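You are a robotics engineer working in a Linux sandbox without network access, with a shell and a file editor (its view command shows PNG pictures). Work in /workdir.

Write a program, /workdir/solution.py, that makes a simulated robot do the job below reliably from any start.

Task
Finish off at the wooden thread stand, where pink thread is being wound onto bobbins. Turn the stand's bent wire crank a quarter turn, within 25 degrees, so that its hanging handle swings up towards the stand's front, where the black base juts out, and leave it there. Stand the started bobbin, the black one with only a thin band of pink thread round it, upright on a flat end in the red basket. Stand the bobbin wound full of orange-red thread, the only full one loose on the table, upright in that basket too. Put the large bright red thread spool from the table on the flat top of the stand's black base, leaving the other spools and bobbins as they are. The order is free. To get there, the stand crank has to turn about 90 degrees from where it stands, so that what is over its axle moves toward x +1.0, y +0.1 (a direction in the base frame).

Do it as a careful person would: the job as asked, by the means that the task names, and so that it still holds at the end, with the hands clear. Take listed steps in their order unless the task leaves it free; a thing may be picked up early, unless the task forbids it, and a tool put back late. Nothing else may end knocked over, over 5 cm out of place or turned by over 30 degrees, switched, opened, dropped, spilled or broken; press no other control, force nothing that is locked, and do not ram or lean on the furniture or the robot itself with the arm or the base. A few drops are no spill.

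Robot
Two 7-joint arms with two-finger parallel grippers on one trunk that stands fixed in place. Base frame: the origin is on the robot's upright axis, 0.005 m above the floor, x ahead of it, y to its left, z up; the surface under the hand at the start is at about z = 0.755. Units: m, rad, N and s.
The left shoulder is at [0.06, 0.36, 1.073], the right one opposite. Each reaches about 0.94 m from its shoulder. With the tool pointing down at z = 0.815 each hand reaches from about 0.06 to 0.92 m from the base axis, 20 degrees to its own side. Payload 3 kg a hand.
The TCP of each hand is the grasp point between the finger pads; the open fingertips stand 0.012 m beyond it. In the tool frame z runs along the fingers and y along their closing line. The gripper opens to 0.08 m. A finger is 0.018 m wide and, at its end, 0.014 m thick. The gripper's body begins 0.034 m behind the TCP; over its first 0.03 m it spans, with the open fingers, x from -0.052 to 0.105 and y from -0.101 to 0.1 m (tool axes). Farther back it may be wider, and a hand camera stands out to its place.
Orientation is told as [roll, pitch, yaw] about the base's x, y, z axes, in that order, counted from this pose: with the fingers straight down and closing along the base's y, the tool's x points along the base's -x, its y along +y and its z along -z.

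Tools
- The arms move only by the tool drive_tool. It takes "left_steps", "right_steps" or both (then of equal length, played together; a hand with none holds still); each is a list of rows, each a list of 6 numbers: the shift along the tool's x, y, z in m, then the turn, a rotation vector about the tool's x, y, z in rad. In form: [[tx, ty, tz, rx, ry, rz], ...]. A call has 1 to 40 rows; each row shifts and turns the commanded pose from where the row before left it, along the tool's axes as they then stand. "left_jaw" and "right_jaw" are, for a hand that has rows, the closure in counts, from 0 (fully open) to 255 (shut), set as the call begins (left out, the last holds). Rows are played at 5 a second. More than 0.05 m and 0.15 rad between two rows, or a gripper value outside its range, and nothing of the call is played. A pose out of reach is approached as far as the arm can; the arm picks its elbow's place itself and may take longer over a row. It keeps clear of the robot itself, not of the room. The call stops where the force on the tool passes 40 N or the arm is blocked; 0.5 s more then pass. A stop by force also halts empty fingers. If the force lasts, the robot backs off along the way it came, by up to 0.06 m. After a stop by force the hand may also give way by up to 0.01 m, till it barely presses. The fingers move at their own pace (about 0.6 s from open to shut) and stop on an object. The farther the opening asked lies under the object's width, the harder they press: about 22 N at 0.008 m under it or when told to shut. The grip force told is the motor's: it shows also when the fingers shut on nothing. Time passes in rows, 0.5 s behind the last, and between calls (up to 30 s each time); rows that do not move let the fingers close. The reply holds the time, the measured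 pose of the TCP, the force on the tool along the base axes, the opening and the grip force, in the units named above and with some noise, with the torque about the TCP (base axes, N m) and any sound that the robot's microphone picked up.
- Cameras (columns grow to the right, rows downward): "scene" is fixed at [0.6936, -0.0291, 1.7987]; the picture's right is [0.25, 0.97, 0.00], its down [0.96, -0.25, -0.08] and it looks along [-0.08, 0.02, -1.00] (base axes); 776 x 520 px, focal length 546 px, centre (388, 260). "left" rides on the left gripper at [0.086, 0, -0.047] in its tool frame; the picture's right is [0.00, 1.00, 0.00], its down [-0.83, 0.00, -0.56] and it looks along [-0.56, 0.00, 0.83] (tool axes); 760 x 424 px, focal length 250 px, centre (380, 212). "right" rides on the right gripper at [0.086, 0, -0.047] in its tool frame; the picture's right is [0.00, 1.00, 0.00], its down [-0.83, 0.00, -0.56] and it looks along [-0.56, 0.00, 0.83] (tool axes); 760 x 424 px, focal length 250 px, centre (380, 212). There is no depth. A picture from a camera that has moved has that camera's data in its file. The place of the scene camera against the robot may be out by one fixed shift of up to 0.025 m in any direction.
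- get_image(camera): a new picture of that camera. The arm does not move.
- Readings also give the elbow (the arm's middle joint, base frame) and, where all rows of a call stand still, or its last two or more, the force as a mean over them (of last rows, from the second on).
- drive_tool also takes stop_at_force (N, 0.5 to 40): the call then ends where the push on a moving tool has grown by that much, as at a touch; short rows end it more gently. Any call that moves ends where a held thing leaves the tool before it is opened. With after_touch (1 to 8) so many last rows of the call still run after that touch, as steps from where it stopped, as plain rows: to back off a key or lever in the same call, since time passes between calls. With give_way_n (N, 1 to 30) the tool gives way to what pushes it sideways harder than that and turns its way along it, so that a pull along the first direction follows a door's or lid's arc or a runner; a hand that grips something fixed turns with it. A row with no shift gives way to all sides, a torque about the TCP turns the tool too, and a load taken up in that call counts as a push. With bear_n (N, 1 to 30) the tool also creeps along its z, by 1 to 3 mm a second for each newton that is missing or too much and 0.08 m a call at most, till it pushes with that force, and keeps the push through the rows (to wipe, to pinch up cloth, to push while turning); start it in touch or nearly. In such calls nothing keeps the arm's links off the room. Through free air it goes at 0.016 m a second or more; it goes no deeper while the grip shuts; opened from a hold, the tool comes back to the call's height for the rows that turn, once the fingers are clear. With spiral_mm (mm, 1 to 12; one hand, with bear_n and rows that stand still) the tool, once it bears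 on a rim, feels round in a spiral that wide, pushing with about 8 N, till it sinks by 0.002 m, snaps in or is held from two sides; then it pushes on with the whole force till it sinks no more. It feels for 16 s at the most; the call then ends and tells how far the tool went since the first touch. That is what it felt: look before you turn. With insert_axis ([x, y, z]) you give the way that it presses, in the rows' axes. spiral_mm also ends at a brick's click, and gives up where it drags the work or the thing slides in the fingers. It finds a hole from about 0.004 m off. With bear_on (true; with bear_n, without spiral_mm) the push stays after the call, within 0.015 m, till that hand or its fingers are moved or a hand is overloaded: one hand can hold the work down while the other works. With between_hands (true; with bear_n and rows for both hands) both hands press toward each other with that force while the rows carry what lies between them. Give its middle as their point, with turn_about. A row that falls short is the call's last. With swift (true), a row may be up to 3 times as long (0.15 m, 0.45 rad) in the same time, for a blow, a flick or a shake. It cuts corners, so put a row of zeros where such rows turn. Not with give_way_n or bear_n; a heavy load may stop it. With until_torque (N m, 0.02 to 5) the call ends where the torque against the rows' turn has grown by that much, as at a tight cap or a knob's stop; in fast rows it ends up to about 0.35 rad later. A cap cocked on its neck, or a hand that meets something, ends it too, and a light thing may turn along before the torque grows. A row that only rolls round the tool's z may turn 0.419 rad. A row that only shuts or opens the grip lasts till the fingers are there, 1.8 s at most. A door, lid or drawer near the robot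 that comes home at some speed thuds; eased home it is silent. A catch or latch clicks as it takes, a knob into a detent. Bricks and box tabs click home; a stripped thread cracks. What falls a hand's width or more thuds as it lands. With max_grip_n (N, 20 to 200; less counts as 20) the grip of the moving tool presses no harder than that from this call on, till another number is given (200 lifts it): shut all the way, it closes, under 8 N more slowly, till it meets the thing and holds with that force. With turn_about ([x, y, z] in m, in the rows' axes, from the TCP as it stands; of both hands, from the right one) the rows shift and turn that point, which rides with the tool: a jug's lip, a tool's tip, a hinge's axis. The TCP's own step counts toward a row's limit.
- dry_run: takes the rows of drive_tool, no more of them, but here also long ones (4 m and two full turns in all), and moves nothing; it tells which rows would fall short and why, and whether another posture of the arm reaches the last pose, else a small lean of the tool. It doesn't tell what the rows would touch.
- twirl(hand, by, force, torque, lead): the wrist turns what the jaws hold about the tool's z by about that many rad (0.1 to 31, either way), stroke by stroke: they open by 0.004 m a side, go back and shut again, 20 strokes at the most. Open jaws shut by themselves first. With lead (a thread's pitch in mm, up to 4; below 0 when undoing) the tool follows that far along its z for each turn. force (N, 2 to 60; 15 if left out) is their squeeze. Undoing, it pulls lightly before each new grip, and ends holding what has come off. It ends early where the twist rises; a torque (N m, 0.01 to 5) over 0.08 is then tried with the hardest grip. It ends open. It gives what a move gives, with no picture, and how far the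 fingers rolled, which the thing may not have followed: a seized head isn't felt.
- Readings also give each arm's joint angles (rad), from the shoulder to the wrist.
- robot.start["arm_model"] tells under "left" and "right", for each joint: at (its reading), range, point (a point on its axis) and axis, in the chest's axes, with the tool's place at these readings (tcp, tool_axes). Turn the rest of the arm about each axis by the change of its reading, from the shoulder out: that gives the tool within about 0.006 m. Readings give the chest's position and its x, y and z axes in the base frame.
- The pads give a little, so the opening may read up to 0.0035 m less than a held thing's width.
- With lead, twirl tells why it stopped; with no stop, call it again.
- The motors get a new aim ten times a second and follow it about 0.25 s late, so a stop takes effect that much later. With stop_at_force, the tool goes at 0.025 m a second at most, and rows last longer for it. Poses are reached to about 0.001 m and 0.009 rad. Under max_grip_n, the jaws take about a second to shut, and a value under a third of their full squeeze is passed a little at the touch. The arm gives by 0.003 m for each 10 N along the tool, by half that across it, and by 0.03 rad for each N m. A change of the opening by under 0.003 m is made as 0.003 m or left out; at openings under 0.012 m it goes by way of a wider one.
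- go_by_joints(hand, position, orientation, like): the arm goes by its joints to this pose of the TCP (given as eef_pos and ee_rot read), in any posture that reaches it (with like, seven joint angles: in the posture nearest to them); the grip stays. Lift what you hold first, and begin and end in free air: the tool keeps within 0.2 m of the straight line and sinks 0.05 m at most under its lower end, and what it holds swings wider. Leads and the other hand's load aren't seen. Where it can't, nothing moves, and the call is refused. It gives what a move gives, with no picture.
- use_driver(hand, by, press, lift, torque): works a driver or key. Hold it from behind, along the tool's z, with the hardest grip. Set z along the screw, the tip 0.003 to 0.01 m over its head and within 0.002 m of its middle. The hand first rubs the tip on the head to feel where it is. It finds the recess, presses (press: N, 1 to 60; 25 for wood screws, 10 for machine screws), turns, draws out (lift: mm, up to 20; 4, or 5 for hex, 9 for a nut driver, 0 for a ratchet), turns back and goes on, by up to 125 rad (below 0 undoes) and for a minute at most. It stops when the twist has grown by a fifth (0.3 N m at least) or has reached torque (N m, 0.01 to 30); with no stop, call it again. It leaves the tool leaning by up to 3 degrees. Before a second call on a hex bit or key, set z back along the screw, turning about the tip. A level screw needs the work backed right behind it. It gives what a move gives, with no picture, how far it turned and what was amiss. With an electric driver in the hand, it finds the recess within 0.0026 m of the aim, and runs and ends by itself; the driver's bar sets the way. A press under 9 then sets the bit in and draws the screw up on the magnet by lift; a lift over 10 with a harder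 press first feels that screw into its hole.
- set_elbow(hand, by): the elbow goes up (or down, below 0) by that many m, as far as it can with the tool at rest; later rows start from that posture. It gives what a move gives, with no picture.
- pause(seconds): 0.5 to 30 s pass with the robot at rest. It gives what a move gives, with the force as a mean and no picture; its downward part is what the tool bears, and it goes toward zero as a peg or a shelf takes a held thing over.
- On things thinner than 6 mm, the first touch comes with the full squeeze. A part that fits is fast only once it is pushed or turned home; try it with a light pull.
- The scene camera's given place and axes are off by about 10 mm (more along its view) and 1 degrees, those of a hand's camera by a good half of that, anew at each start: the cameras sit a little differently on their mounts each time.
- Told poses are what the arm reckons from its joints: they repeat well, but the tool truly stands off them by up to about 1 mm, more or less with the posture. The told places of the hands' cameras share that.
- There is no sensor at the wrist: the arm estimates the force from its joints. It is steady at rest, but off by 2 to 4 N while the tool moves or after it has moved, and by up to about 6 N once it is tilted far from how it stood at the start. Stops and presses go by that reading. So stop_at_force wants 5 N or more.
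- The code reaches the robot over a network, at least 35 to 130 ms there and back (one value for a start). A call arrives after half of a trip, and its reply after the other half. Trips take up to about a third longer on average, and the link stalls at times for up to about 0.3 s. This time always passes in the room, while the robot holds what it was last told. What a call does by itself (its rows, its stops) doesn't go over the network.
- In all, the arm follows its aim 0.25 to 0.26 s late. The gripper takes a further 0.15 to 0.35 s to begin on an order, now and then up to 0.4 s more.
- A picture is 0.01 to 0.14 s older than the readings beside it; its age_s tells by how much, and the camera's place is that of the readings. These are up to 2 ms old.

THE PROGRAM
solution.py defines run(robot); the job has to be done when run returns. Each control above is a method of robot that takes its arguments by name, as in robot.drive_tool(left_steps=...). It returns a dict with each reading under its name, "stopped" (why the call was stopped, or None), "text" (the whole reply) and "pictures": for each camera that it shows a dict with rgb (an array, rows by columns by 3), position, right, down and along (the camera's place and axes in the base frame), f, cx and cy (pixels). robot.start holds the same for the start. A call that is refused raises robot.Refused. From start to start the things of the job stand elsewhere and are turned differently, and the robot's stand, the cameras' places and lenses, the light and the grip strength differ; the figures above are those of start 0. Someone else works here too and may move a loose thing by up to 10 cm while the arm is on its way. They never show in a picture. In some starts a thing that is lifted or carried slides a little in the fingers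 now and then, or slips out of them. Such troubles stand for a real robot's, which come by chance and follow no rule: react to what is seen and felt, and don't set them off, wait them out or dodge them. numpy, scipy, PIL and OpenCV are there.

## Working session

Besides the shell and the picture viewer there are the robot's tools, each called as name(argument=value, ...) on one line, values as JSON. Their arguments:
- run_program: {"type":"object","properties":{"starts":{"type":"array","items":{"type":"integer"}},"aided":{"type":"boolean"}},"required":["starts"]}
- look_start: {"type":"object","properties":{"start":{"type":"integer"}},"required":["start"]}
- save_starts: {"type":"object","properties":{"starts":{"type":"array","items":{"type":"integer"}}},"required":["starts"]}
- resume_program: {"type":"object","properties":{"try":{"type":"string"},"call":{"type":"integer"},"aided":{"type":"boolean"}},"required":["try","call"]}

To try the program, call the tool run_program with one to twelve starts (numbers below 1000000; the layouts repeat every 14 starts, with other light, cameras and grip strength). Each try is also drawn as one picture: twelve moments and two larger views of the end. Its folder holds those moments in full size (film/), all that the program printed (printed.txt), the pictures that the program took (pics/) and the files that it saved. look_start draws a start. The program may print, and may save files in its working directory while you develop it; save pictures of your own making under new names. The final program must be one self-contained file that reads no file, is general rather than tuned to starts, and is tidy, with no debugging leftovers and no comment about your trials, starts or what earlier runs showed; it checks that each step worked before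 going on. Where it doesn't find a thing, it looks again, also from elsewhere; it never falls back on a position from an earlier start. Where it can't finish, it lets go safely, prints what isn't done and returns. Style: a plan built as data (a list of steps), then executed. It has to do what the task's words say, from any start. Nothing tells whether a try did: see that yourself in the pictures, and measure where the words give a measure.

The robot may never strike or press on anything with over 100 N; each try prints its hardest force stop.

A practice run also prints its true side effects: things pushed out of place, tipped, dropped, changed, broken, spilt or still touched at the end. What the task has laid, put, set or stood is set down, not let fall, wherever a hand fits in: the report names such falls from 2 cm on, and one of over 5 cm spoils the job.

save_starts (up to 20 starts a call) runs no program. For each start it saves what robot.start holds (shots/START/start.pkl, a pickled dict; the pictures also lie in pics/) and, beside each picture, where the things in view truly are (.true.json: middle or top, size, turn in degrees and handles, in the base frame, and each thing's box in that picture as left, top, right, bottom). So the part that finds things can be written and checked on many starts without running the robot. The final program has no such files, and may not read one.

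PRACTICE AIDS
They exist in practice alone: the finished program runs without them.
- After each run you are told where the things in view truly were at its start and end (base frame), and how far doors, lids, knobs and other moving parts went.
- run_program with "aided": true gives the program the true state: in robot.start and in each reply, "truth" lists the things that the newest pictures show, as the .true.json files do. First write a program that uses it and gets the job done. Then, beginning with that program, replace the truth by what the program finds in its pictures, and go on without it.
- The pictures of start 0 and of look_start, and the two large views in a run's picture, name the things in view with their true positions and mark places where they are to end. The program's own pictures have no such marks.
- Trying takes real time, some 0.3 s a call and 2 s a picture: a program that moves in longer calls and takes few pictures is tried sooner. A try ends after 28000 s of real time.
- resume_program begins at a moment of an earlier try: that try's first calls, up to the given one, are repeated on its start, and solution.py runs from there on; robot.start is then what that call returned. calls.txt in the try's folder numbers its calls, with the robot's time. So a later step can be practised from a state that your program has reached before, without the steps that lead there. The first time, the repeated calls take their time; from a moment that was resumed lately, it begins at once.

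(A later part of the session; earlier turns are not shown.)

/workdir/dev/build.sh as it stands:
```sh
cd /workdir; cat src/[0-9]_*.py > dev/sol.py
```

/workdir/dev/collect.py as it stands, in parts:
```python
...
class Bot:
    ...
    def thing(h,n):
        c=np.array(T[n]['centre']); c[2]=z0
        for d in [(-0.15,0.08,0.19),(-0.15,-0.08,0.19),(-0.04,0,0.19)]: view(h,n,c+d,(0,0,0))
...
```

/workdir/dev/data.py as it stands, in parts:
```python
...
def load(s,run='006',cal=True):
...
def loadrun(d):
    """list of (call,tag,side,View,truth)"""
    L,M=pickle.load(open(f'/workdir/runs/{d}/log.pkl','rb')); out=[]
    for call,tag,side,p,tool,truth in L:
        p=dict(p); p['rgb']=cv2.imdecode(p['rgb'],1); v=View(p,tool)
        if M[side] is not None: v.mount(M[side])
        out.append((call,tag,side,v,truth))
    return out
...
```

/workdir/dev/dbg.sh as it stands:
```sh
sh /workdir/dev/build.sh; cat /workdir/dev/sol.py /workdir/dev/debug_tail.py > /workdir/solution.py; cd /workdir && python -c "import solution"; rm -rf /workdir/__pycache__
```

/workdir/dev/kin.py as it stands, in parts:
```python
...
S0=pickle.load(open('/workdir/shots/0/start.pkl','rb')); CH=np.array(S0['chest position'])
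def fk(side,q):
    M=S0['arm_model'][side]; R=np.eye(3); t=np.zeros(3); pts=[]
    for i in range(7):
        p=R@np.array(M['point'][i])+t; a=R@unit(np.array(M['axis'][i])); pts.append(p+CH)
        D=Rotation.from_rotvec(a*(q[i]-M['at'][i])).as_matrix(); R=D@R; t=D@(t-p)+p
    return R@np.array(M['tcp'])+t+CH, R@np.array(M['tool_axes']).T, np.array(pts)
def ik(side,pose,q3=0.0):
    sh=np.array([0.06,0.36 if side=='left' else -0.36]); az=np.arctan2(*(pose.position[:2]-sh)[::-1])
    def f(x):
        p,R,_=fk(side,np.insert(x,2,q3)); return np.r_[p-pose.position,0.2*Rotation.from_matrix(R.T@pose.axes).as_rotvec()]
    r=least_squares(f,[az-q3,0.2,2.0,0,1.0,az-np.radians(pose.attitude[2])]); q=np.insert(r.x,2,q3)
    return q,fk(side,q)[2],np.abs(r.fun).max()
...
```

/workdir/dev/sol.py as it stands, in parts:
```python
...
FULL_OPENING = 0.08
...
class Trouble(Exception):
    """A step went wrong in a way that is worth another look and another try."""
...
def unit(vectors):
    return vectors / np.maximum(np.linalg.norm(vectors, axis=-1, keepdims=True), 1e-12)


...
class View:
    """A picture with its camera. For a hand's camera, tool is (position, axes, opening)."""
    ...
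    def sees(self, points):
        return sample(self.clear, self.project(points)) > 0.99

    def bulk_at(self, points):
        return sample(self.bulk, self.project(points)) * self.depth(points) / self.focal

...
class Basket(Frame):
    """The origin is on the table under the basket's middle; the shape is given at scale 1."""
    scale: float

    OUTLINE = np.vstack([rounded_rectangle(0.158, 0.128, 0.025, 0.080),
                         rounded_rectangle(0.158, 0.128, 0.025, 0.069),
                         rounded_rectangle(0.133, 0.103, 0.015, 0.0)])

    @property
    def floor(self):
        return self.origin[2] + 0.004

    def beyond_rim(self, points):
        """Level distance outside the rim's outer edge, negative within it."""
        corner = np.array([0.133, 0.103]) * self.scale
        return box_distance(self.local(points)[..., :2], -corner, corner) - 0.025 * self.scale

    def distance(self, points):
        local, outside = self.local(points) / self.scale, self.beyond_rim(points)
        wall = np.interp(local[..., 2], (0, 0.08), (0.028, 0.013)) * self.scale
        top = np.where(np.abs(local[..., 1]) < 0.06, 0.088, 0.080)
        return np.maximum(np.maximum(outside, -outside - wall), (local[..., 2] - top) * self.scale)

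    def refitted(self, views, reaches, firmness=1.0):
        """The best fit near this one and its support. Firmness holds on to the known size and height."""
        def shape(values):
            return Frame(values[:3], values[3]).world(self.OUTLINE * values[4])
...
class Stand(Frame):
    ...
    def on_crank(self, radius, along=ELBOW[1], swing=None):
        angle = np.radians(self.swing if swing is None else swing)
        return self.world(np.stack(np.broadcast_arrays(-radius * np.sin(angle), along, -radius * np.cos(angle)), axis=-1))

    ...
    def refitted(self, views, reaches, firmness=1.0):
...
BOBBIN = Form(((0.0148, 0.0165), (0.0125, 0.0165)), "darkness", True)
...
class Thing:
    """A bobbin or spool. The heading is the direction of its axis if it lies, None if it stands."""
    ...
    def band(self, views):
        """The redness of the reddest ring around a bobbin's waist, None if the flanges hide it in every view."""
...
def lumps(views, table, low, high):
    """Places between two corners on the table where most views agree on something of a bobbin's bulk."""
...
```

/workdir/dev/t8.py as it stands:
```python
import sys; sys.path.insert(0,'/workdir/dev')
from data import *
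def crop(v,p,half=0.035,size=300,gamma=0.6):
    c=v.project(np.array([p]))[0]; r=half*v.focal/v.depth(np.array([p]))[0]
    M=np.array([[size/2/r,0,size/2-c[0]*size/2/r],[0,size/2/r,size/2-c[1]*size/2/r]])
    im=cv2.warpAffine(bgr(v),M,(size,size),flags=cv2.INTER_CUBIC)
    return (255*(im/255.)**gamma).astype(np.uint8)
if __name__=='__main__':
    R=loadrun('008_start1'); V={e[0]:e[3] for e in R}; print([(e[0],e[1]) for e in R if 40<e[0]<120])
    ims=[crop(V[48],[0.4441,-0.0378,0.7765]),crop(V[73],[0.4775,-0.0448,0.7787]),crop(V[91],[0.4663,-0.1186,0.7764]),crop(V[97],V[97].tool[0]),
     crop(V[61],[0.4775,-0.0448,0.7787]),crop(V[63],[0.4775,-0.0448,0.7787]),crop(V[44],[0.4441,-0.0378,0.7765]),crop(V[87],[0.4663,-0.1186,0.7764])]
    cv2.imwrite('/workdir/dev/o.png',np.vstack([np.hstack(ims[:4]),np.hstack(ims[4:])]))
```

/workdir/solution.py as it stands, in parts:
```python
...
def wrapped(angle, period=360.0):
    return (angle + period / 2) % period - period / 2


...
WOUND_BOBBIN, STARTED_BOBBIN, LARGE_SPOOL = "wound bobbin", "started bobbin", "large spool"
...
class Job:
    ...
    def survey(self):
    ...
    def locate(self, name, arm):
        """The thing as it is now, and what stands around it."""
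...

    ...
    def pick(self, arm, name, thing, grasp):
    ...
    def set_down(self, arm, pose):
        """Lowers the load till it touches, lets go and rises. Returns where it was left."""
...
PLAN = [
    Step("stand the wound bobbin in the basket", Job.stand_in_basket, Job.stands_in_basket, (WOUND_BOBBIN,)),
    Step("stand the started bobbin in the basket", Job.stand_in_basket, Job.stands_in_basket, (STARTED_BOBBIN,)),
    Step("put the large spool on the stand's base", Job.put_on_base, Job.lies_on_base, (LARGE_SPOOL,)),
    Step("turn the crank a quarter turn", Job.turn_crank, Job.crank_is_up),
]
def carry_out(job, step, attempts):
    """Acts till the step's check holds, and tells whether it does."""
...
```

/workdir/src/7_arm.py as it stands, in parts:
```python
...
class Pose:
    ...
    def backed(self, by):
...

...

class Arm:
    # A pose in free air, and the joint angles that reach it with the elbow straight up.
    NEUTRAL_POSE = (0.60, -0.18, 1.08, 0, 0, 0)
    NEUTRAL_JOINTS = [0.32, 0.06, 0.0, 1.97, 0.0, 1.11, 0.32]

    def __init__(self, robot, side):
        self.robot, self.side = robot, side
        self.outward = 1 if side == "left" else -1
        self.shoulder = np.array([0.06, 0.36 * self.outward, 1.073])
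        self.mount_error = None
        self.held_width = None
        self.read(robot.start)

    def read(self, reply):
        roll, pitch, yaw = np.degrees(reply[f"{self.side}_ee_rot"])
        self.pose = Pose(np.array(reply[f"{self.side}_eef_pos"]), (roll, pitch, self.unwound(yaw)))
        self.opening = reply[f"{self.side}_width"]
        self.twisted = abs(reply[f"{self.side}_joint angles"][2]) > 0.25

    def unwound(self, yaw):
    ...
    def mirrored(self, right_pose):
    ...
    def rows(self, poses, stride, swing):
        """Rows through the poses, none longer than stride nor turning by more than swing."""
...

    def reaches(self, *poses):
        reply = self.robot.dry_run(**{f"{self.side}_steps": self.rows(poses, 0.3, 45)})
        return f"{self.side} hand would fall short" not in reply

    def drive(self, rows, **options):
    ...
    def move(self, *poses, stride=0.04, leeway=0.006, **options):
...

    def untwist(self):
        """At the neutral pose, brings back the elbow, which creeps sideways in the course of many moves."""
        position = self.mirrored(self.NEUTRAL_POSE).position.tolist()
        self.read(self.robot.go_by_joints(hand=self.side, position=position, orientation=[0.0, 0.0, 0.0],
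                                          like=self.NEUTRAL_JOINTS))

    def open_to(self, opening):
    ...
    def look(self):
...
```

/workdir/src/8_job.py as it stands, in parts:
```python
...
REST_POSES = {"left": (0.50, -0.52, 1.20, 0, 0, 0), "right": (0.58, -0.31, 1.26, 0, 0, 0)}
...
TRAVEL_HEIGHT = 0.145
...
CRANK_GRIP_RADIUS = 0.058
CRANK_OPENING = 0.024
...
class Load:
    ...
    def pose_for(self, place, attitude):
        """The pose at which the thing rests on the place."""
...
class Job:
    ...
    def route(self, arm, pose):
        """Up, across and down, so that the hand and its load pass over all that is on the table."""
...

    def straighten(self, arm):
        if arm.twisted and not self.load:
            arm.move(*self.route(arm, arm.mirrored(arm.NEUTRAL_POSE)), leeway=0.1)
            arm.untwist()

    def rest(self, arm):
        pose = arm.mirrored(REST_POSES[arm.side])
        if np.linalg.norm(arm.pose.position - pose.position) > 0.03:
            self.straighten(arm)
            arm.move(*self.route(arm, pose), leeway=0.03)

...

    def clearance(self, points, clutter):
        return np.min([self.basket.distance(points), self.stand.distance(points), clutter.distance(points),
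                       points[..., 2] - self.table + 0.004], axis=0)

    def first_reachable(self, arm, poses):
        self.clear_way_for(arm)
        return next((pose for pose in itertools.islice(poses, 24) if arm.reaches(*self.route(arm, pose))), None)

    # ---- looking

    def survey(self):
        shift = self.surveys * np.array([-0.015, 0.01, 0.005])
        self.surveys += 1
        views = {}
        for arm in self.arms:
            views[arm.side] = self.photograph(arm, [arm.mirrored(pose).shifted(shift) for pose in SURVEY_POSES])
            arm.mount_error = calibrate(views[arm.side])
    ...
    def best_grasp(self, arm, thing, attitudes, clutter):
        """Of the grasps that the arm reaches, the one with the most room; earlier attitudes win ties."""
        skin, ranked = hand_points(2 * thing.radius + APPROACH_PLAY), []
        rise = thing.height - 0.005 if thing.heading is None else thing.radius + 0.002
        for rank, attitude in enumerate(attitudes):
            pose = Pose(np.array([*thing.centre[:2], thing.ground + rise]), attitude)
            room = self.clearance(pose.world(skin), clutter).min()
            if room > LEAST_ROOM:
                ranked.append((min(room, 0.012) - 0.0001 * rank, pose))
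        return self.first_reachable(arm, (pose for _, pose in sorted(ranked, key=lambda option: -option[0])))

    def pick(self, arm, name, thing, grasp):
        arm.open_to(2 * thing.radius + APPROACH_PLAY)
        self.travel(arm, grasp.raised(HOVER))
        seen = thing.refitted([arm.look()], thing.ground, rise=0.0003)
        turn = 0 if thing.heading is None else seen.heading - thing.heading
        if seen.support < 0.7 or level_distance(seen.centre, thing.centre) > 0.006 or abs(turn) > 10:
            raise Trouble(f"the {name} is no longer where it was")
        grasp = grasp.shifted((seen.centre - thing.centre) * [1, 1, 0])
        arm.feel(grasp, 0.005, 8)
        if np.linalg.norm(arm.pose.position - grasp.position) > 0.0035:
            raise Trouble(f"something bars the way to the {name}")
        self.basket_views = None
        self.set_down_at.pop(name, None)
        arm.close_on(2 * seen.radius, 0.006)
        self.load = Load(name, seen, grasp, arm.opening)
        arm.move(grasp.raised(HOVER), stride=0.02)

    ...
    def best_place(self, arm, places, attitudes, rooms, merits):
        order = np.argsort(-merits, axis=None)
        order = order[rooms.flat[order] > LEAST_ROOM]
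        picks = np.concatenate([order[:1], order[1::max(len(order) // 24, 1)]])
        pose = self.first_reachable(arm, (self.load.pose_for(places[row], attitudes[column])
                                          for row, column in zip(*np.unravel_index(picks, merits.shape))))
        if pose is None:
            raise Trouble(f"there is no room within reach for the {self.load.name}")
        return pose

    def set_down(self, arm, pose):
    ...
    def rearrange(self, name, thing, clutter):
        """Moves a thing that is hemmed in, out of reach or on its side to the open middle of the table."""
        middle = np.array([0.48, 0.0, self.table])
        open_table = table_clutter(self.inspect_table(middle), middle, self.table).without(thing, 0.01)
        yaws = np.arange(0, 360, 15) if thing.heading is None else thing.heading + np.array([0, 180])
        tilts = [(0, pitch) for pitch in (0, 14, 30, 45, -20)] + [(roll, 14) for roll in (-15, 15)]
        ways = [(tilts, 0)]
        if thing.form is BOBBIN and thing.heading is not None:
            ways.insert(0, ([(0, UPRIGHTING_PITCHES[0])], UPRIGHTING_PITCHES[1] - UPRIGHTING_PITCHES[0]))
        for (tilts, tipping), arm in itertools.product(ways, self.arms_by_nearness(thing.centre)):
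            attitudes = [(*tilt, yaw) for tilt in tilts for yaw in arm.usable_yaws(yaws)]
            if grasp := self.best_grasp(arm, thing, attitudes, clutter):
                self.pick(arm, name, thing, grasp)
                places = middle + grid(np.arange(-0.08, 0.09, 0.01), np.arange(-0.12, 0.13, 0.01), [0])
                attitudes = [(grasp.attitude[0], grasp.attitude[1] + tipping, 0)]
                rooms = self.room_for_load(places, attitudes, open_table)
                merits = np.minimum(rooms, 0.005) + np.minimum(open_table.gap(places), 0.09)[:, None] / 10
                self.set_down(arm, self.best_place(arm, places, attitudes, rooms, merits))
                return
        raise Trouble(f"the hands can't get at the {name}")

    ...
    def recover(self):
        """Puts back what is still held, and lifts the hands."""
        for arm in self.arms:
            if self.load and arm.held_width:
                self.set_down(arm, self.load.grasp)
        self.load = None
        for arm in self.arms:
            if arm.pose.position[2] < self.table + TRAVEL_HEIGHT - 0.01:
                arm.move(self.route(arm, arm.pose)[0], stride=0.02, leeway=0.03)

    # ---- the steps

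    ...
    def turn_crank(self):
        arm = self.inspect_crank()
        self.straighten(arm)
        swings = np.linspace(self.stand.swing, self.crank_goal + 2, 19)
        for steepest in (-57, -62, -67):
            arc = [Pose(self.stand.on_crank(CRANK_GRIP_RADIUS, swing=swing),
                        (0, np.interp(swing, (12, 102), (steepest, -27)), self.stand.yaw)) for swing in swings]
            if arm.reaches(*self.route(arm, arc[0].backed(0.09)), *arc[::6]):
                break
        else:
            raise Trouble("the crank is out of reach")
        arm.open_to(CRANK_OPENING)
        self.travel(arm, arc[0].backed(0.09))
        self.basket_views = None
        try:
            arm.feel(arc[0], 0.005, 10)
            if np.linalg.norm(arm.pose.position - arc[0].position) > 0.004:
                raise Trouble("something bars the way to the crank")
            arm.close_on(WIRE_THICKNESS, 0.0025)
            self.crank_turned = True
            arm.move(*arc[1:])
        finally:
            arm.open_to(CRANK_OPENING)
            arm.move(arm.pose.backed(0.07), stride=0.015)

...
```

```bash
cd /workdir && python - <<'EOF'
p='src/7_arm.py'; s=open(p).read()
s=s.replace('''class Arm:
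    # A pose''','''class Linkage:
    """An arm's joints, to foresee the posture that rows lead to: the arm turns its joints as little as it can."""
    # How far the elbow may swing out beyond the shoulder, since a wall may stand close by.
    OVERHANG = 0.045

    def __init__(self, model, outward):
        self.model, self.outward = {key: np.array(value) for key, value in model.items()}, outward

    def posed(self, joints):
        """The TCP, the tool's axes, and each joint's point and axis."""
        turn, shift, points, axes = np.eye(3), np.zeros(3), [], []
        for point, axis, angle in zip(self.model["point"], unit(self.model["axis"]), joints - self.model["at"]):
            points.append(turn @ point + shift)
            axes.append(turn @ axis)
            own = cv2.Rodrigues(axes[-1] * angle)[0]
            turn, shift = own @ turn, own @ (shift - points[-1]) + points[-1]
        return turn @ self.model["tcp"] + shift, turn @ self.model["tool_axes"].T, np.array(points), np.array(axes)

    def follows(self, joints, rows):
        """Whether the rows keep every joint off its stops and the elbow in."""
        aim, aim_axes, _, _ = self.posed(joints)
        for half_row in np.repeat(rows, 2, axis=0) / 2:
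            aim, aim_axes = aim + aim_axes @ half_row[:3], aim_axes @ cv2.Rodrigues(half_row[3:])[0]
            tcp, tool, points, axes = self.posed(joints)
            lag = np.concatenate([aim - tcp, cv2.Rodrigues(aim_axes @ tool.T)[0][:, 0]])
            joints = joints + np.linalg.pinv(np.hstack([np.cross(axes, tcp - points), axes]).T) @ lag
            if (np.abs(joints[:, None] - self.model["range"]).min() < 0.02
                    or np.any(joints != np.clip(joints, *self.model["range"].T))
                    or (self.outward * (points[:5, 1] - points[0, 1])).max() > self.OVERHANG):
                return False
        return True


class Arm:
    # A pose''')
s=s.replace('''            if (np.abs(joints[:, None] - self.model["range"]).min() < 0.02
                    or np.any(joints != np.clip(joints, *self.model["range"].T))
                    or (self.outward * (points[:5, 1] - points[0, 1])).max() > self.OVERHANG):
                return False
''','''            at_stop = np.any((joints[:, None] - self.model["range"]) * [1, -1] < 0.02)
            if at_stop or (self.outward * (points[:5, 1] - points[0, 1])).max() > self.OVERHANG:
                return False
''')
s=s.replace('''        self.mount_error = None
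        self.held_width''','''        self.linkage = Linkage(robot.start["arm_model"][side], self.outward)
        self.mount_error = None
        self.held_width''')
s=s.replace('''        self.twisted = abs(reply[f"{self.side}_joint angles"][2]) > 0.25
''','''        self.joints = np.array(reply[f"{self.side}_joint angles"])
''')
s=s.replace('''    def reaches(self, *poses):
        reply = self.robot.dry_run(**{f"{self.side}_steps": self.rows(poses, 0.3, 45)})
        return f"{self.side} hand would fall short" not in reply
''','''    @property
    def twisted(self):
        return abs(self.joints[2]) > 0.3

    def moves_easily(self, *poses):
        return self.linkage.follows(self.joints, self.rows(poses, 0.04, 8))

    def reaches(self, *poses):
        return self.moves_easily(*poses) and f"{self.side} hand would fall short" not in self.robot.dry_run(
            **{f"{self.side}_steps": self.rows(poses, 0.3, 45)})
''')
s=s.replace('''    def untwist(self):
        """At the neutral pose, brings back the elbow, which creeps sideways in the course of many moves."""
''','''    def go_neutral(self):
        """Brings back the elbow, which creeps sideways in the course of many moves."""
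''')
open(p,'w').write(s)

p='src/8_job.py'; s=open(p).read()
a=s.index('    def straighten'); b=s.index('    def clearance')
s=s[:a]+'''    def rise(self, arm):
        if arm.pose.position[2] < self.table + TRAVEL_HEIGHT - 0.01:
            arm.move(self.route(arm, arm.pose)[0], stride=0.02, leeway=0.03)

    def straighten(self, arm):
        self.rise(arm)
        arm.go_neutral()

    def go(self, arm, pose, **options):
        if not arm.moves_easily(*self.route(arm, pose)):
            self.straighten(arm)
        arm.move(*self.route(arm, pose), **options)

    def rest(self, arm):
        pose = arm.mirrored(REST_POSES[arm.side])
        if np.linalg.norm(arm.pose.position - pose.position) > 0.03:
            self.go(arm, pose, leeway=0.03)

    def clear_way_for(self, arm):
        for other in self.arms:
            if other is not arm:
                self.rest(other)

    def travel(self, arm, pose, **options):
        self.clear_way_for(arm)
        self.go(arm, pose, **options)

    def photograph(self, arm, poses):
        self.clear_way_for(arm)
        if not self.load:
            arm.open_to(FULL_OPENING)
            if arm.twisted:
                self.straighten(arm)
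        views = []
        for pose in poses:
            self.go(arm, pose, leeway=0.2)
            views.append(arm.look())
        return views

'''+s[b:]
a=s.index('    def first_reachable'); b=s.index('    # ---- looking')
s=s[:a]+'''    def first_reachable(self, arm, paths):
        """The first list of poses that the arm can go through, if need be after straightening it."""
        self.clear_way_for(arm)
        for straightened in (False, True) if paths else ():
            if straightened:
                self.straighten(arm)
            for path in paths:
                if arm.reaches(*self.route(arm, path[0]), *path[1:]):
                    return path
        return None

'''+s[b:]
s=s.replace('''        return self.first_reachable(arm, (pose for _, pose in sorted(ranked, key=lambda option: -option[0])))
''','''        ranked.sort(key=lambda option: -option[0])
        path = self.first_reachable(arm, [[pose] for _, pose in ranked[:40]])
        return path and path[0]
''')
s=s.replace('''        pose = self.first_reachable(arm, (self.load.pose_for(places[row], attitudes[column])
                                          for row, column in zip(*np.unravel_index(picks, merits.shape))))
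        if pose is None:
            raise Trouble(f"there is no room within reach for the {self.load.name}")
        return pose
''','''        path = self.first_reachable(arm, [[self.load.pose_for(places[row], attitudes[column])]
                                          for row, column in zip(*np.unravel_index(picks, merits.shape))])
        if path is None:
            raise Trouble(f"there is no room within reach for the {self.load.name}")
        return path[0]
''')
s=s.replace('''            if arm.pose.position[2] < self.table + TRAVEL_HEIGHT - 0.01:
                arm.move(self.route(arm, arm.pose)[0], stride=0.02, leeway=0.03)

    # ---- the steps''','''            self.rise(arm)

    # ---- the steps''')
s=s.replace('''                attitudes = [(grasp.attitude[0], grasp.attitude[1] + tipping, 0)]
''','''                outwards = np.degrees(np.arctan2(*(middle - arm.shoulder)[1::-1])) if thing.form is BOBBIN else 0
                attitudes = [(grasp.attitude[0], grasp.attitude[1] + tipping, outwards)]
''')
a=s.index('        self.straighten(arm)\n        swings'); b=s.index('        self.basket_views = None\n        try:')
s=s[:a]+'''        swings = np.linspace(self.stand.swing, self.crank_goal + 2, 19)
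        arcs = [[Pose(self.stand.on_crank(CRANK_GRIP_RADIUS, swing=swing),
                      (0, np.interp(swing, (12, 102), (steepest, -27)), self.stand.yaw)) for swing in swings]
                for steepest in (-57, -62, -52, -67)]
        path = self.first_reachable(arm, [[arc[0].backed(0.09), *arc] for arc in arcs])
        if path is None:
            raise Trouble("the crank is out of reach")
        approach, *arc = path
        arm.open_to(CRANK_OPENING)
        self.travel(arm, approach)
'''+s[b:]
open(p,'w').write(s)
EOF
cat > dev/t10.py <<'EOF'
import sys; sys.path.insert(0,'/workdir/dev')
from kin import *
class Rb: start=S0
def at(arm,pose,q=None):
    arm.joints=ik(arm.side,pose)[0] if q is None else np.array(q); arm.pose=pose
job=Job(Rb); job.table=0.76; arm=job.arms[1]; N=arm.mirrored(arm.NEUTRAL_POSE)
t=time.time()
for att in [(0,-20,-5),(0,-20,-40),(0,-20,40),(0,14,0),(0,50,0),(0,50,180),(0,50,90),(0,50,-60)]:
    print(att); 
    for x in np.arange(0.66,0.29,-0.06):
        print('%.2f'%x,end=' ')
        for y in np.arange(0.25,-0.31,-0.05):
            at(arm,N,arm.NEUTRAL_JOINTS); print('o' if arm.moves_easily(*job.route(arm,Pose(np.array([x,y,0.78]),att))) else '.',end='')
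        print(end='  | ')
    print()
print(time.time()-t)
# deviation of joint-space moves to neutral
for d in ['009_start2','012_start2','013_start2']:
    J=[j for j in pickle.load(open(f'/workdir/runs/{d}/joints.pkl','rb')) if j[2]=='right' and j[3][2]>0.9]; worst=[]
    for j in J:
        P=np.array([fk('right',q)[0] for q in np.linspace(j[5],arm.NEUTRAL_JOINTS,15)]); worst.append((P[:,0].max()-max(P[0,0],P[-1,0]),min(P[0,2],P[-1,2])-P[:,2].min(),min(P[0,1],P[-1,1])-P[:,1].min()))
    print(d,np.max(worst,axis=0))
EOF
python dev/t10.py
```

```text
(0, -20, -5)
0.66 .ooooooooooo  | 0.60 oooooooooooo  | 0.54 oooooooooooo  | 0.48 ooooooooo...  | 0.42 oooooo.....o  | 0.36 oooo........  | 0.30 oo..........  | 
(0, -20, -40)
0.66 ..oooooooooo  | 0.60 .ooooooooooo  | 0.54 oooooooooooo  | 0.48 ooo.........  | 0.42 ............  | 0.36 ............  | 0.30 ............  | 
(0, -20, 40)
0.66 oooooooooooo  | 0.60 oooooooooooo  | 0.54 oooooooooooo  | 0.48 oooooooooooo  | 0.42 oooooooooo..  | 0.36 oooooooo....  | 0.30 ooooooo.....  | 
(0, 14, 0)
0.66 ...ooooooooo  | 0.60 ..oooooooooo  | 0.54 oooooooooooo  | 0.48 oooooooooooo  | 0.42 oooooooooooo  | 0.36 oooooooooooo  | 0.30 ooooooooo...  | 
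(0, 50, 0)
0.66 .........ooo  | 0.60 ......oooooo  | 0.54 ..oooooooooo  | 0.48 .ooooooooooo  | 0.42 .ooooooooooo  | 0.36 oooooooooooo  | 0.30 oooooooooooo  | 
(0, 50, 180)
0.66 ooooooooooo.  | 0.60 ooooooooooo.  | 0.54 ooooooooooo.  | 0.48 ooooooooooo.  | 0.42 ooooooooooo.  | 0.36 oooooooooo..  | 0.30 ooooooo.....  | 
(0, 50, 90)
0.66 .....ooooooo  | 0.60 ....oooooooo  | 0.54 ...ooooooooo  | 0.48 ..oooooooooo  | 0.42 ..oooooooooo  | 0.36 .ooooooooooo  | 0.30 .ooooooooooo  | 
(0, 50, -60)
0.66 ..ooooooooo.  | 0.60 ooooooooooo.  | 0.54 ooooooooooo.  | 0.48 ooooooooooo.  | 0.42 ooooooooooo.  | 0.36 ooooooooooo.  | 0.30 ooooooooooo.  | 
5.643594980239868
009_start2 [0.0128 0.078  0.0162]
012_start2 [0.007  0.0158 0.0116]
013_start2 [0.0045 0.0367 0.048 ]
```

```bash
cd /workdir && sh dev/dbg.sh; cat >> solution.py <<'EOF'

def _experiment(robot):
    job = Job(robot); job.survey(); arm = job.arms[1]
    def closeups(thing, tag):
        _STATE['tag'] = tag
        for pitch, yaw, back in ((-25, 40, 0.02), (34, 0, 0.03)):
            job.travel(arm, Pose(thing.centre + [0, 0, 0.012], (0, pitch, yaw)).backed(back + 0.02)); arm.look()
        _STATE['tag'] = ''
    for name, turn, place in ((WOUND_BOBBIN, 0, [0.42, -0.1]), (STARTED_BOBBIN, 180, [0.44, 0.0])):
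        thing, clutter = job.locate(name, arm); closeups(thing, 'before')
        thing, clutter = job.locate(name, arm)
        job.pick(arm, name, thing, Pose(thing.centre + [0, 0, 0.003], (0, -27, 40)))
        job.set_down(arm, job.load.pose_for(np.array([*place, job.table]), (0, 50, 0)))
        thing, clutter = job.locate(name, arm); closeups(thing, 'lying')
        thing, clutter = job.locate(name, arm)
        job.pick(arm, name, thing, Pose(thing.centre + [0, 0, 0.003], (0, 50, turn + wrapped(thing.heading, 180))))
        job.set_down(arm, job.load.pose_for(np.array([*place, job.table]), (0, -27, 40)))
        thing, clutter = job.locate(name, arm); closeups(thing, 'after')
        carry_out(job, PLAN[name == STARTED_BOBBIN], attempts=5)
    for arm in job.arms: job.rest(arm)
_run = _experiment
EOF
```

```text
(no output)
```

run_program(starts=[2], aided=true)

```text
start 2: the program ran to its end; ended at 373 s after 231 calls; force stops 0; side effects: started bobbin tipped; picture: runs/014_start2/film.png
truly, at the start (base frame, m): stand crank middle [0.854, -0.011, 0.965], turned to 0.0 degrees (shut 0.0, open 360.0); started bobbin middle [0.458, 0.058, 0.779], turned -36.0 degrees; red basket top [0.716, -0.183, 0.768], turned -94.0 degrees; wound bobbin middle [0.444, -0.031, 0.779], turned -57.0 degrees; large thread spool middle [0.443, 0.158, 0.784], turned -90.0 degrees; thread stand base top [0.778, 0.062, 0.843], turned -90.0 degrees; filament tape roll middle [0.547, -0.465, 0.825], turned 119.0 degrees; empty bobbin middle [0.654, 0.217, 0.779], turned -29.0 degrees; open carton middle [0.643, -0.422, 0.811], turned -95.0 degrees; empty bobbin middle [0.613, 0.259, 0.779], turned -52.0 degrees; empty bobbin middle [0.647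, 0.251, 0.779], turned -51.0 degrees; wound bobbin middle [0.723, -0.262, 0.783], turned -12.0 degrees; right lid clip middle [0.592, 0.4, 0.859], turned to 0.0 degrees (shut 0.0, open 95.0); gold line spool middle [0.714, -0.449, 0.814], turned -90.0 degrees; red basket middle [0.716, -0.183, 0.807], turned -94.0 degrees; empty bobbin middle [0.636, 0.286, 0.779], turned -76.0 degrees
truly, at the end (base frame, m): stand crank middle [0.854, -0.011, 0.965], turned to 0.1 degrees (shut 0.0, open 360.0); started bobbin middle [0.441, -0.001, 0.781], turned -90.0 degrees; red basket top [0.716, -0.183, 0.768], turned -94.0 degrees; wound bobbin middle [0.664, -0.2, 0.783], turned 27.0 degrees; large thread spool middle [0.443, 0.158, 0.784], turned -90.0 degrees; thread stand base top [0.778, 0.062, 0.843], turned -90.0 degrees; rod offcut middle [0.68, -0.056, 0.77], turned -105.0 degrees; wound bobbin middle [0.702, -0.1, 0.783], turned -50.0 degrees; red basket middle [0.716, -0.183, 0.807], turned -94.0 degrees; wound bobbin middle [0.714, -0.168, 0.783], turned -42.0 degrees; wound bobbin middle [0.719, -0.133, 0.783], turned -53.0 degrees; wound bobbin middle [0.718, -0.207, 0.783], turned -36.0 degrees; rod offcut middle [0.713, -0.049, 0.771], turned -105.0 degrees; wound bobbin middle [0.735, -0.101, 0.783], turned -9.0 degrees; rod offcut middle [0.714, -0.034, 0.771], turned -107.0 degrees; wound bobbin middle [0.744, -0.182, 0.783], turned -15.0 degrees
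truly, parts that move: stand crank turns from 0 (shut) to 360 (open) degrees: 0 at the start, 0 to 0.1 on the way, 0.1 at the end; right lid clip turns from 0 (shut) to 95 (open) degrees: 0 at the start, 0 to 0 on the way, 0 at the end; supply spool turns from 0 (shut) to 360 (open) degrees: 0 at the start, 0 to 0 on the way, 0 at the end; front lid clip turns from 0 (shut) to 95 (open) degrees: 0 at the start, 0 to 0 on the way, 0 at the end; back lid clip turns from 0 (shut) to 95 (open) degrees: 0 at the start, 0 to 0 on the way, 0 at the end; tall reel box lid turns from 0 (shut) to 120 (open) degrees: -0 at the start, -0 to -0 on the way, -0 at the end; left lid clip turns from 0 (shut) to 95 (open) degrees: 0 at the start, 0 to 0 on the way, 0 at the end; squat reel box lid turns from 0 (shut) to 120 (open) degrees: -0 at the start, -0 to -0 on the way, -0 at the end
Traceback (most recent call last):
  File "solution.py", line 1415, in run
    try: _run(_Spy(robot))
         ~~~~^^^^^^^^^^^^^
  File "solution.py", line 1437, in _experiment
    thing, clutter = job.locate(name, arm)
                     ~~~~~~~~~~^^^^^^^^^^^
  File "solution.py", line 1360, in g
    try: r = f(*a, **k)
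             ~^^^^^^^^^
  File "solution.py", line 1078, in locate
    raise Trouble(f"the {name} is nowhere in sight")
<run_path>.Trouble: the started bobbin is nowhere in sight
```

```bash
cd /workdir && grep -n "name\|sight\|While\|STOP" runs/014_start2/trace.txt | cut -c1-210 | tail -32; cat > dev/t11.py <<'EOF'
import sys; sys.path.insert(0,'/workdir/dev')
from t8 import *
R=loadrun('014_start2'); print([(e[0],e[1]) for e in R if e[0]>34])
ims=[]
for e in R:
    if e[1] in ('before','lying','after'):
        v=e[3]; p=v.tool[0]+v.tool[1][:,2]*(0.04 if len(ims)%2==0 else 0.05)-[0,0,0.012]; ims.append(crop(v,p,0.03,280))
L=[e for e in R if 'locate' in e[1] and e[0]>150]
ims+=[crop(e[3],[0.441,-0.001,0.781],0.03,280) for e in L[:40] if e[3].sees(np.array([[0.441,-0.001,0.781]]))[0]][2:9]
while len(ims)%5: ims.append(ims[0]*0)
cv2.imwrite('/workdir/dev/o.png',np.vstack([np.hstack(ims[i:i+5]) for i in range(0,len(ims),5)]))
EOF
python dev/t11.py
```

```text
29:#69 t113    name T(B,[ 0.4226 -0.0999  0.7815],1,s0.950,sup1.00) 0.6355 wound bobbin
30:#69 t113 sight [2] [ 0.4205 -0.0994  0.7819] 0.2000 -> {wound bobbin:T(B,[ 0.4226 -0.0999  0.7815],1,s0.950,sup1.00)} 
32:#80 t133    name T(B,[ 0.4224 -0.1006  0.7816],1,s0.956,sup1.00) 0.6287 wound bobbin
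33:#80 t133 sight [2] [ 0.4226 -0.0999  0.7815] 0.2000 -> {wound bobbin:T(B,[ 0.4224 -0.1006  0.7816],1,s0.956,sup1.00)} 
42:#100 t172    name T(B,[ 0.4212 -0.1035  0.7789],None,s0.951,sup0.99) 0.6029 wound bobbin
43:#100 t172 sight [2] [ 0.4205 -0.1     0.7837] 0.2000 -> {wound bobbin:T(B,[ 0.4212 -0.1035  0.7789],None,s0.951,sup0.99)} 
47:#117 t198    name T(B,[ 0.4211 -0.1035  0.7792],None,s0.952,sup1.00) 0.6049 wound bobbin
48:#117 t198 sight [2] [ 0.4212 -0.1035  0.7789] 0.2000 -> {wound bobbin:T(B,[ 0.4211 -0.1035  0.7792],None,s0.952,sup1.00)} 
63:#143 t237    name T(S,[0.4433 0.1575 0.7837],0,s0.967,sup1.00) 0.6054 large spool
64:#143 t237    name T(B,[0.4589 0.0576 0.7789],None,s0.947,sup1.00) 0.2567 started bobbin
65:#143 t237 sight [2] [0.4587 0.0577 0.779 ] 0.2000 -> {large spool:T(S,[0.4433 0.1575 0.7837],0,s0.967,sup1.00),started bobbin:T(B,[0.4589 0.0576 0.7789],None,s0.947,sup1.00)} 
67:#151 t250    name T(S,[0.4434 0.1574 0.7841],0,s0.971,sup0.98) 0.6048 large spool
68:#151 t250    name T(B,[0.4591 0.0578 0.7792],None,s0.946,sup1.00) 0.2431 started bobbin
69:#151 t250 sight [2] [0.4589 0.0576 0.7789] 0.2000 -> {large spool:T(S,[0.4434 0.1574 0.7841],0,s0.971,sup0.98),started bobbin:T(B,[0.4591 0.0578 0.7792],None,s0.946,sup1.00)} 
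78:#167 t280    name T(S,[0.4432 0.1573 0.7838],1,s0.965,sup1.00) 0.6038 large spool
79:#167 t280 sight [2] [0.4406 0.0002 0.7833] 0.2000 -> {large spool:T(S,[0.4432 0.1573 0.7838],1,s0.965,sup1.00)} 
80:#191 t312    name T(B,[ 0.4423 -0.0008  0.7808],-1,s0.953,sup1.00) 0.2605 started bobbin
81:#191 t312    name T(S,[0.443  0.1576 0.7834],1,s0.960,sup1.00) 0.6133 large spool
82:#191 t312 sight [10] [0.55 0.  ] 0.4500 -> {started bobbin:T(B,[ 0.4423 -0.0008  0.7808],-1,s0.953,sup1.00),large spool:T(S,[0.443  0.1576 0.7834],1,s0.960,sup1.00)} 
83:#195 t321    name T(S,[0.4432 0.1575 0.7836],1,s0.963,sup1.00) 0.6031 large spool
84:#195 t321    name T(B,[ 0.4421 -0.0006  0.7818],0,s0.953,sup1.00) 0.2945 started bobbin
85:#195 t321 sight [2] [ 0.4423 -0.0008  0.7808] 0.2000 -> {large spool:T(S,[0.4432 0.1575 0.7836],1,s0.963,sup1.00),started bobbin:T(B,[ 0.4421 -0.0006  0.7818],0,s0.953,sup1.00)} 
87:#203 t334    name T(S,[0.4432 0.1575 0.7833],1,s0.963,sup1.00) 0.6066 large spool
88:#203 t334 sight [2] [ 0.4421 -0.0006  0.7818] 0.2000 -> {large spool:T(S,[0.4432 0.1575 0.7833],1,s0.963,sup1.00)} 
89:#227 t365    name T(B,[ 0.4423 -0.0008  0.7808],0,s0.953,sup1.00) 0.2460 started bobbin
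90:#227 t365    name T(S,[0.4431 0.1577 0.7831],0,s0.964,sup1.00) 0.6128 large spool
91:#227 t365 sight [10] [0.55 0.  ] 0.4500 -> {started bobbin:T(B,[ 0.4423 -0.0008  0.7808],0,s0.953,sup1.00),large spool:T(S,[0.4431 0.1577 0.7831],0,s0.964,sup1.00)} 
92:#231 t373    name T(S,[0.4434 0.1571 0.7836],1,s0.965,sup1.00) 0.6029 large spool
93:#231 t373 sight [2] [ 0.4423 -0.0008  0.7808] 0.2000 -> {large spool:T(S,[0.4434 0.1571 0.7836],1,s0.965,sup1.00)} 
99:    thing, clutter = job.locate(name, arm)
105:    raise Trouble(f"the {name} is nowhere in sight")
106:<run_path>.Trouble: the started bobbin is nowhere in sight
[(35, ''), (37, '/locate'), (39, '/locate'), (41, 'before'), (43, 'before'), (45, '/locate'), (47, '/locate'), (49, '/locate'), (51, '/locate'), (54, '/pick'), (67, '/locate'), (69, '/locate'), (72, 'lying'), (74, 'lying'), (78, '/locate'), (80, '/locate'), (83, '/pick'), (98, '/locate'), (100, '/locate'), (103, 'after'), (107, 'after'), (109, '/inspect_basket'), (111, '/inspect_basket'), (113, '/inspect_basket'), (115, '/locate'), (117, '/locate'), (121, '/pick'), (127, ''), (135, '/inspect_basket'), (137, '/inspect_basket'), (139, '/inspect_basket'), (141, '/locate'), (143, '/locate'), (145, 'before'), (147, 'before'), (149, '/locate'), (151, '/locate'), (154, '/pick'), (165, '/locate'), (167, '/locate'), (171, '/locate'), (173, '/locate'), (175, '/locate'), (177, '/locate'), (179, '/locate'), (183, '/locate'), (185, '/locate'), (187, '/locate'), (189, '/locate'), (191, '/locate'), (193, '/locate'), (195, '/locate'), (197, 'lying'), (199, 'lying'), (201, '/locate'), (203, '/locate'), (207, '/locate'), (209, '/locate'), (211, '/locate'), (213, '/locate'), (215, '/locate'), (219, '/locate'), (221, '/locate'), (223, '/locate'), (225, '/locate'), (227, '/locate'),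 (229, '/locate'), (231, '/locate')]
```

View /workdir/dev/o.png

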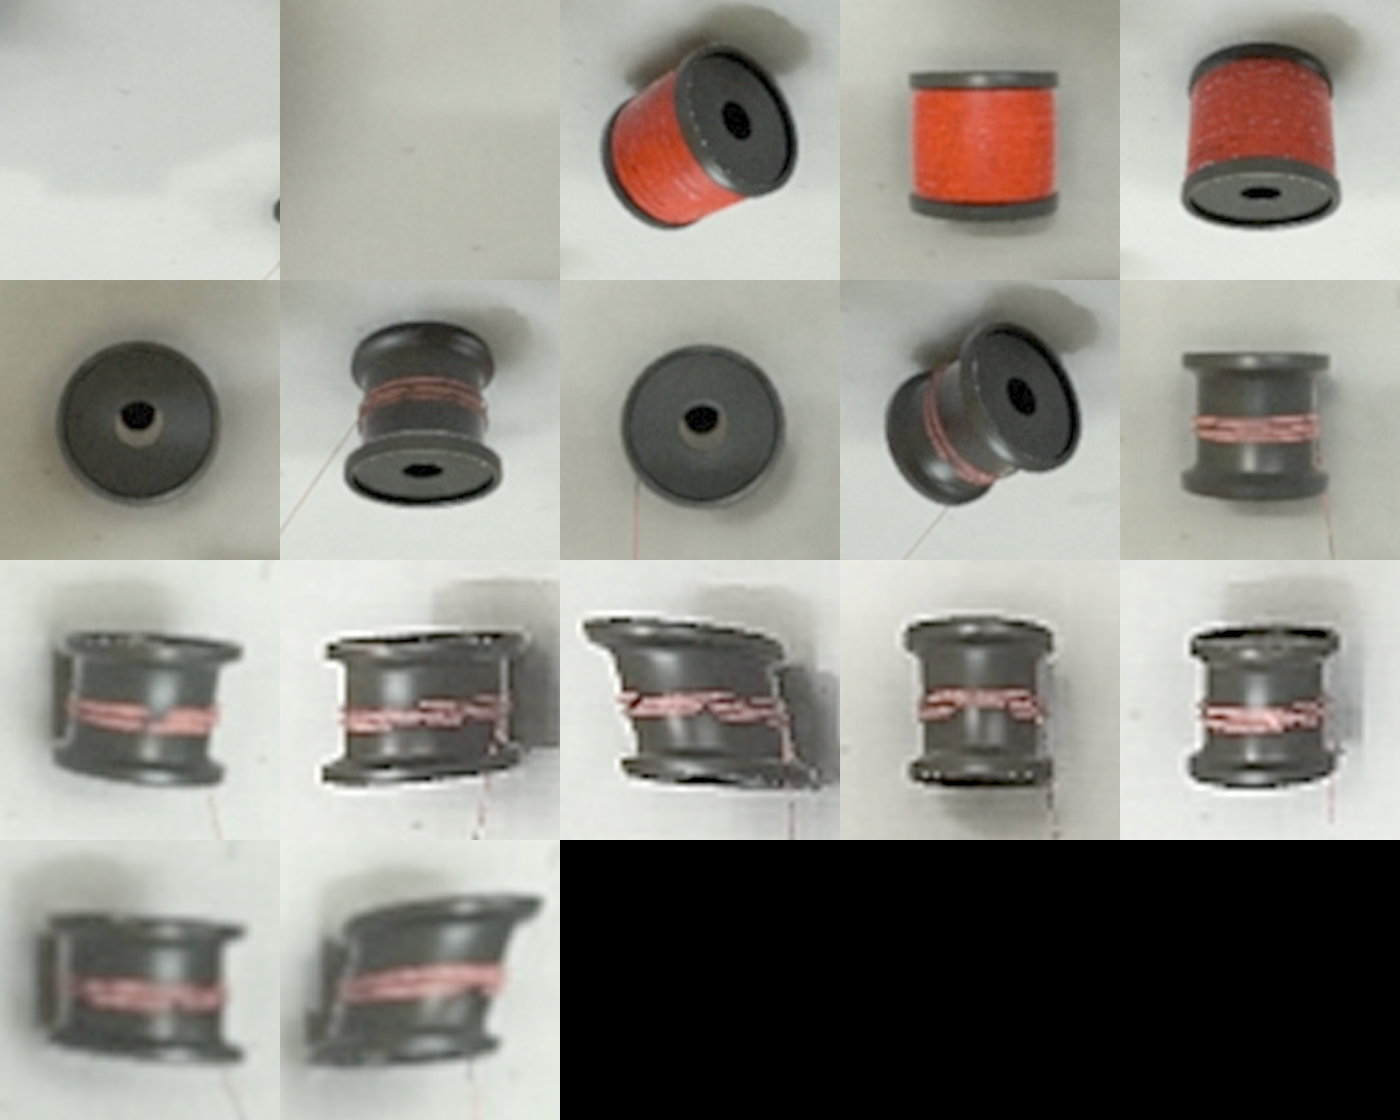

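```bash
cd /workdir && cat dev/t2.py | head -20; cat > dev/t12.py <<'EOF'
import sys; sys.path.insert(0,'/workdir/dev')
from t8 import *
R=loadrun('014_start2'); table=0.7655; P=np.array([0.4422,-0.0007,0.7812]); ims=[]
for a,b in ((165,167),(193,195),(201,203),(229,231)):
    vs=views(R,a,b); L=lumps(vs,table,P[:2]-0.05,P[:2]+0.05); print(a,L,[v.bulk_at(P[None]) for v in vs])
    for l in L:
        for h in (None,0,45,90,135):
            t=Thing(BOBBIN,l,h).refitted(vs,table); print('   ',h,t.centre,t.heading,round(t.scale,3),round(t.support,2),t.band(vs))
    for v in vs:
        v2=View.__new__(View); v2.__dict__.update(v.__dict__); v2.rgb=np.repeat((np.clip(v.darkness,0,1)*255).astype(np.uint8)[...,None],3,2); v2.rgb[v.bulk>0,2]=0
        ims+=[crop(v,P,0.04,250,1),crop(v2,P,0.04,250,1)]
cv2.imwrite('/workdir/dev/o.png',np.vstack([np.hstack(ims[i:i+4]) for i in range(0,8,4)]))
EOF
python dev/t12.py
```

```text
from data import *
def show(v,th,size=0.04,extra=None):
    p=v.project(th.centre); k=size*v.focal/v.depth(th.centre); z=100/k
    M=np.array([[z,0,100-p[0]*z],[0,z,100-p[1]*z]]); im=cv2.warpAffine(bgr(v),M,(200,200),flags=cv2.INTER_CUBIC)
    pts=th.outline(); rec,n,f,st=match_edges(v,pts,th.segments,falling_edge(th.form.feature),0.002)
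    dots(im,(v.project(rec@pts)-p)*z+99.5,(0,255,255)); dots(im,(f-p)*z+99.5,(255,0,0))
    return im
if __name__=='__main__':
  ims=[]
  for s in [2,7,8,9]:
    D,T=load(s); z=T['wound bobbin']['foot_top_z'][0]; V=D['right','over']
    L=lumps(V,z,(0.2,-0.6),(1.0,0.6))
    for n in ['started bobbin','wound bobbin']:
        c=np.array(T[n]['centre']); p=min(L,key=lambda p:np.linalg.norm(p-c))
        vs=sorted((view for view in V if view.sees(p[None])[0]),key=lambda view: np.linalg.norm(view.position - p))[:4]
        th=Thing(BOBBIN,p,None).refitted(vs,z); t2=Thing(BOBBIN,c,None).refitted(vs,z)
        print(s,n,(p-c)*1000,len(vs),(th.centre-c)*1000,th.support,(t2.centre-c)*1000,t2.support)
        ims+=[show(v,th) for v in vs]+[np.zeros((200,200,3),np.uint8)]*(4-len(vs))
  mont(ims,8,'m1.png')
165 [] [array([0.002]), array([0.0057])]
193 [[ 0.4432 -0.0027  0.7815]] [array([0.0151]), array([0.0133])]
    None [0.4425 0.0001 0.78  ] None 0.937 0.65 0.10661803
    0 [ 0.4421 -0.0006  0.7816] -0.08754874104700273 0.954 1.0 0.2960296
    45 [0.4403 0.0028 0.7805] 38.347176854778645 0.939 0.53 0.16308352
    90 [0.4424 0.0004 0.7812] 89.33067659662275 0.921 0.7 0.06099715
    135 [0.4451 0.0017 0.7811] 144.4300236020798 0.929 0.49 0.15985164
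201 [] [array([0.0016]), array([0.0027])]
229 [] [array([0.0022]), array([0.0016])]
```

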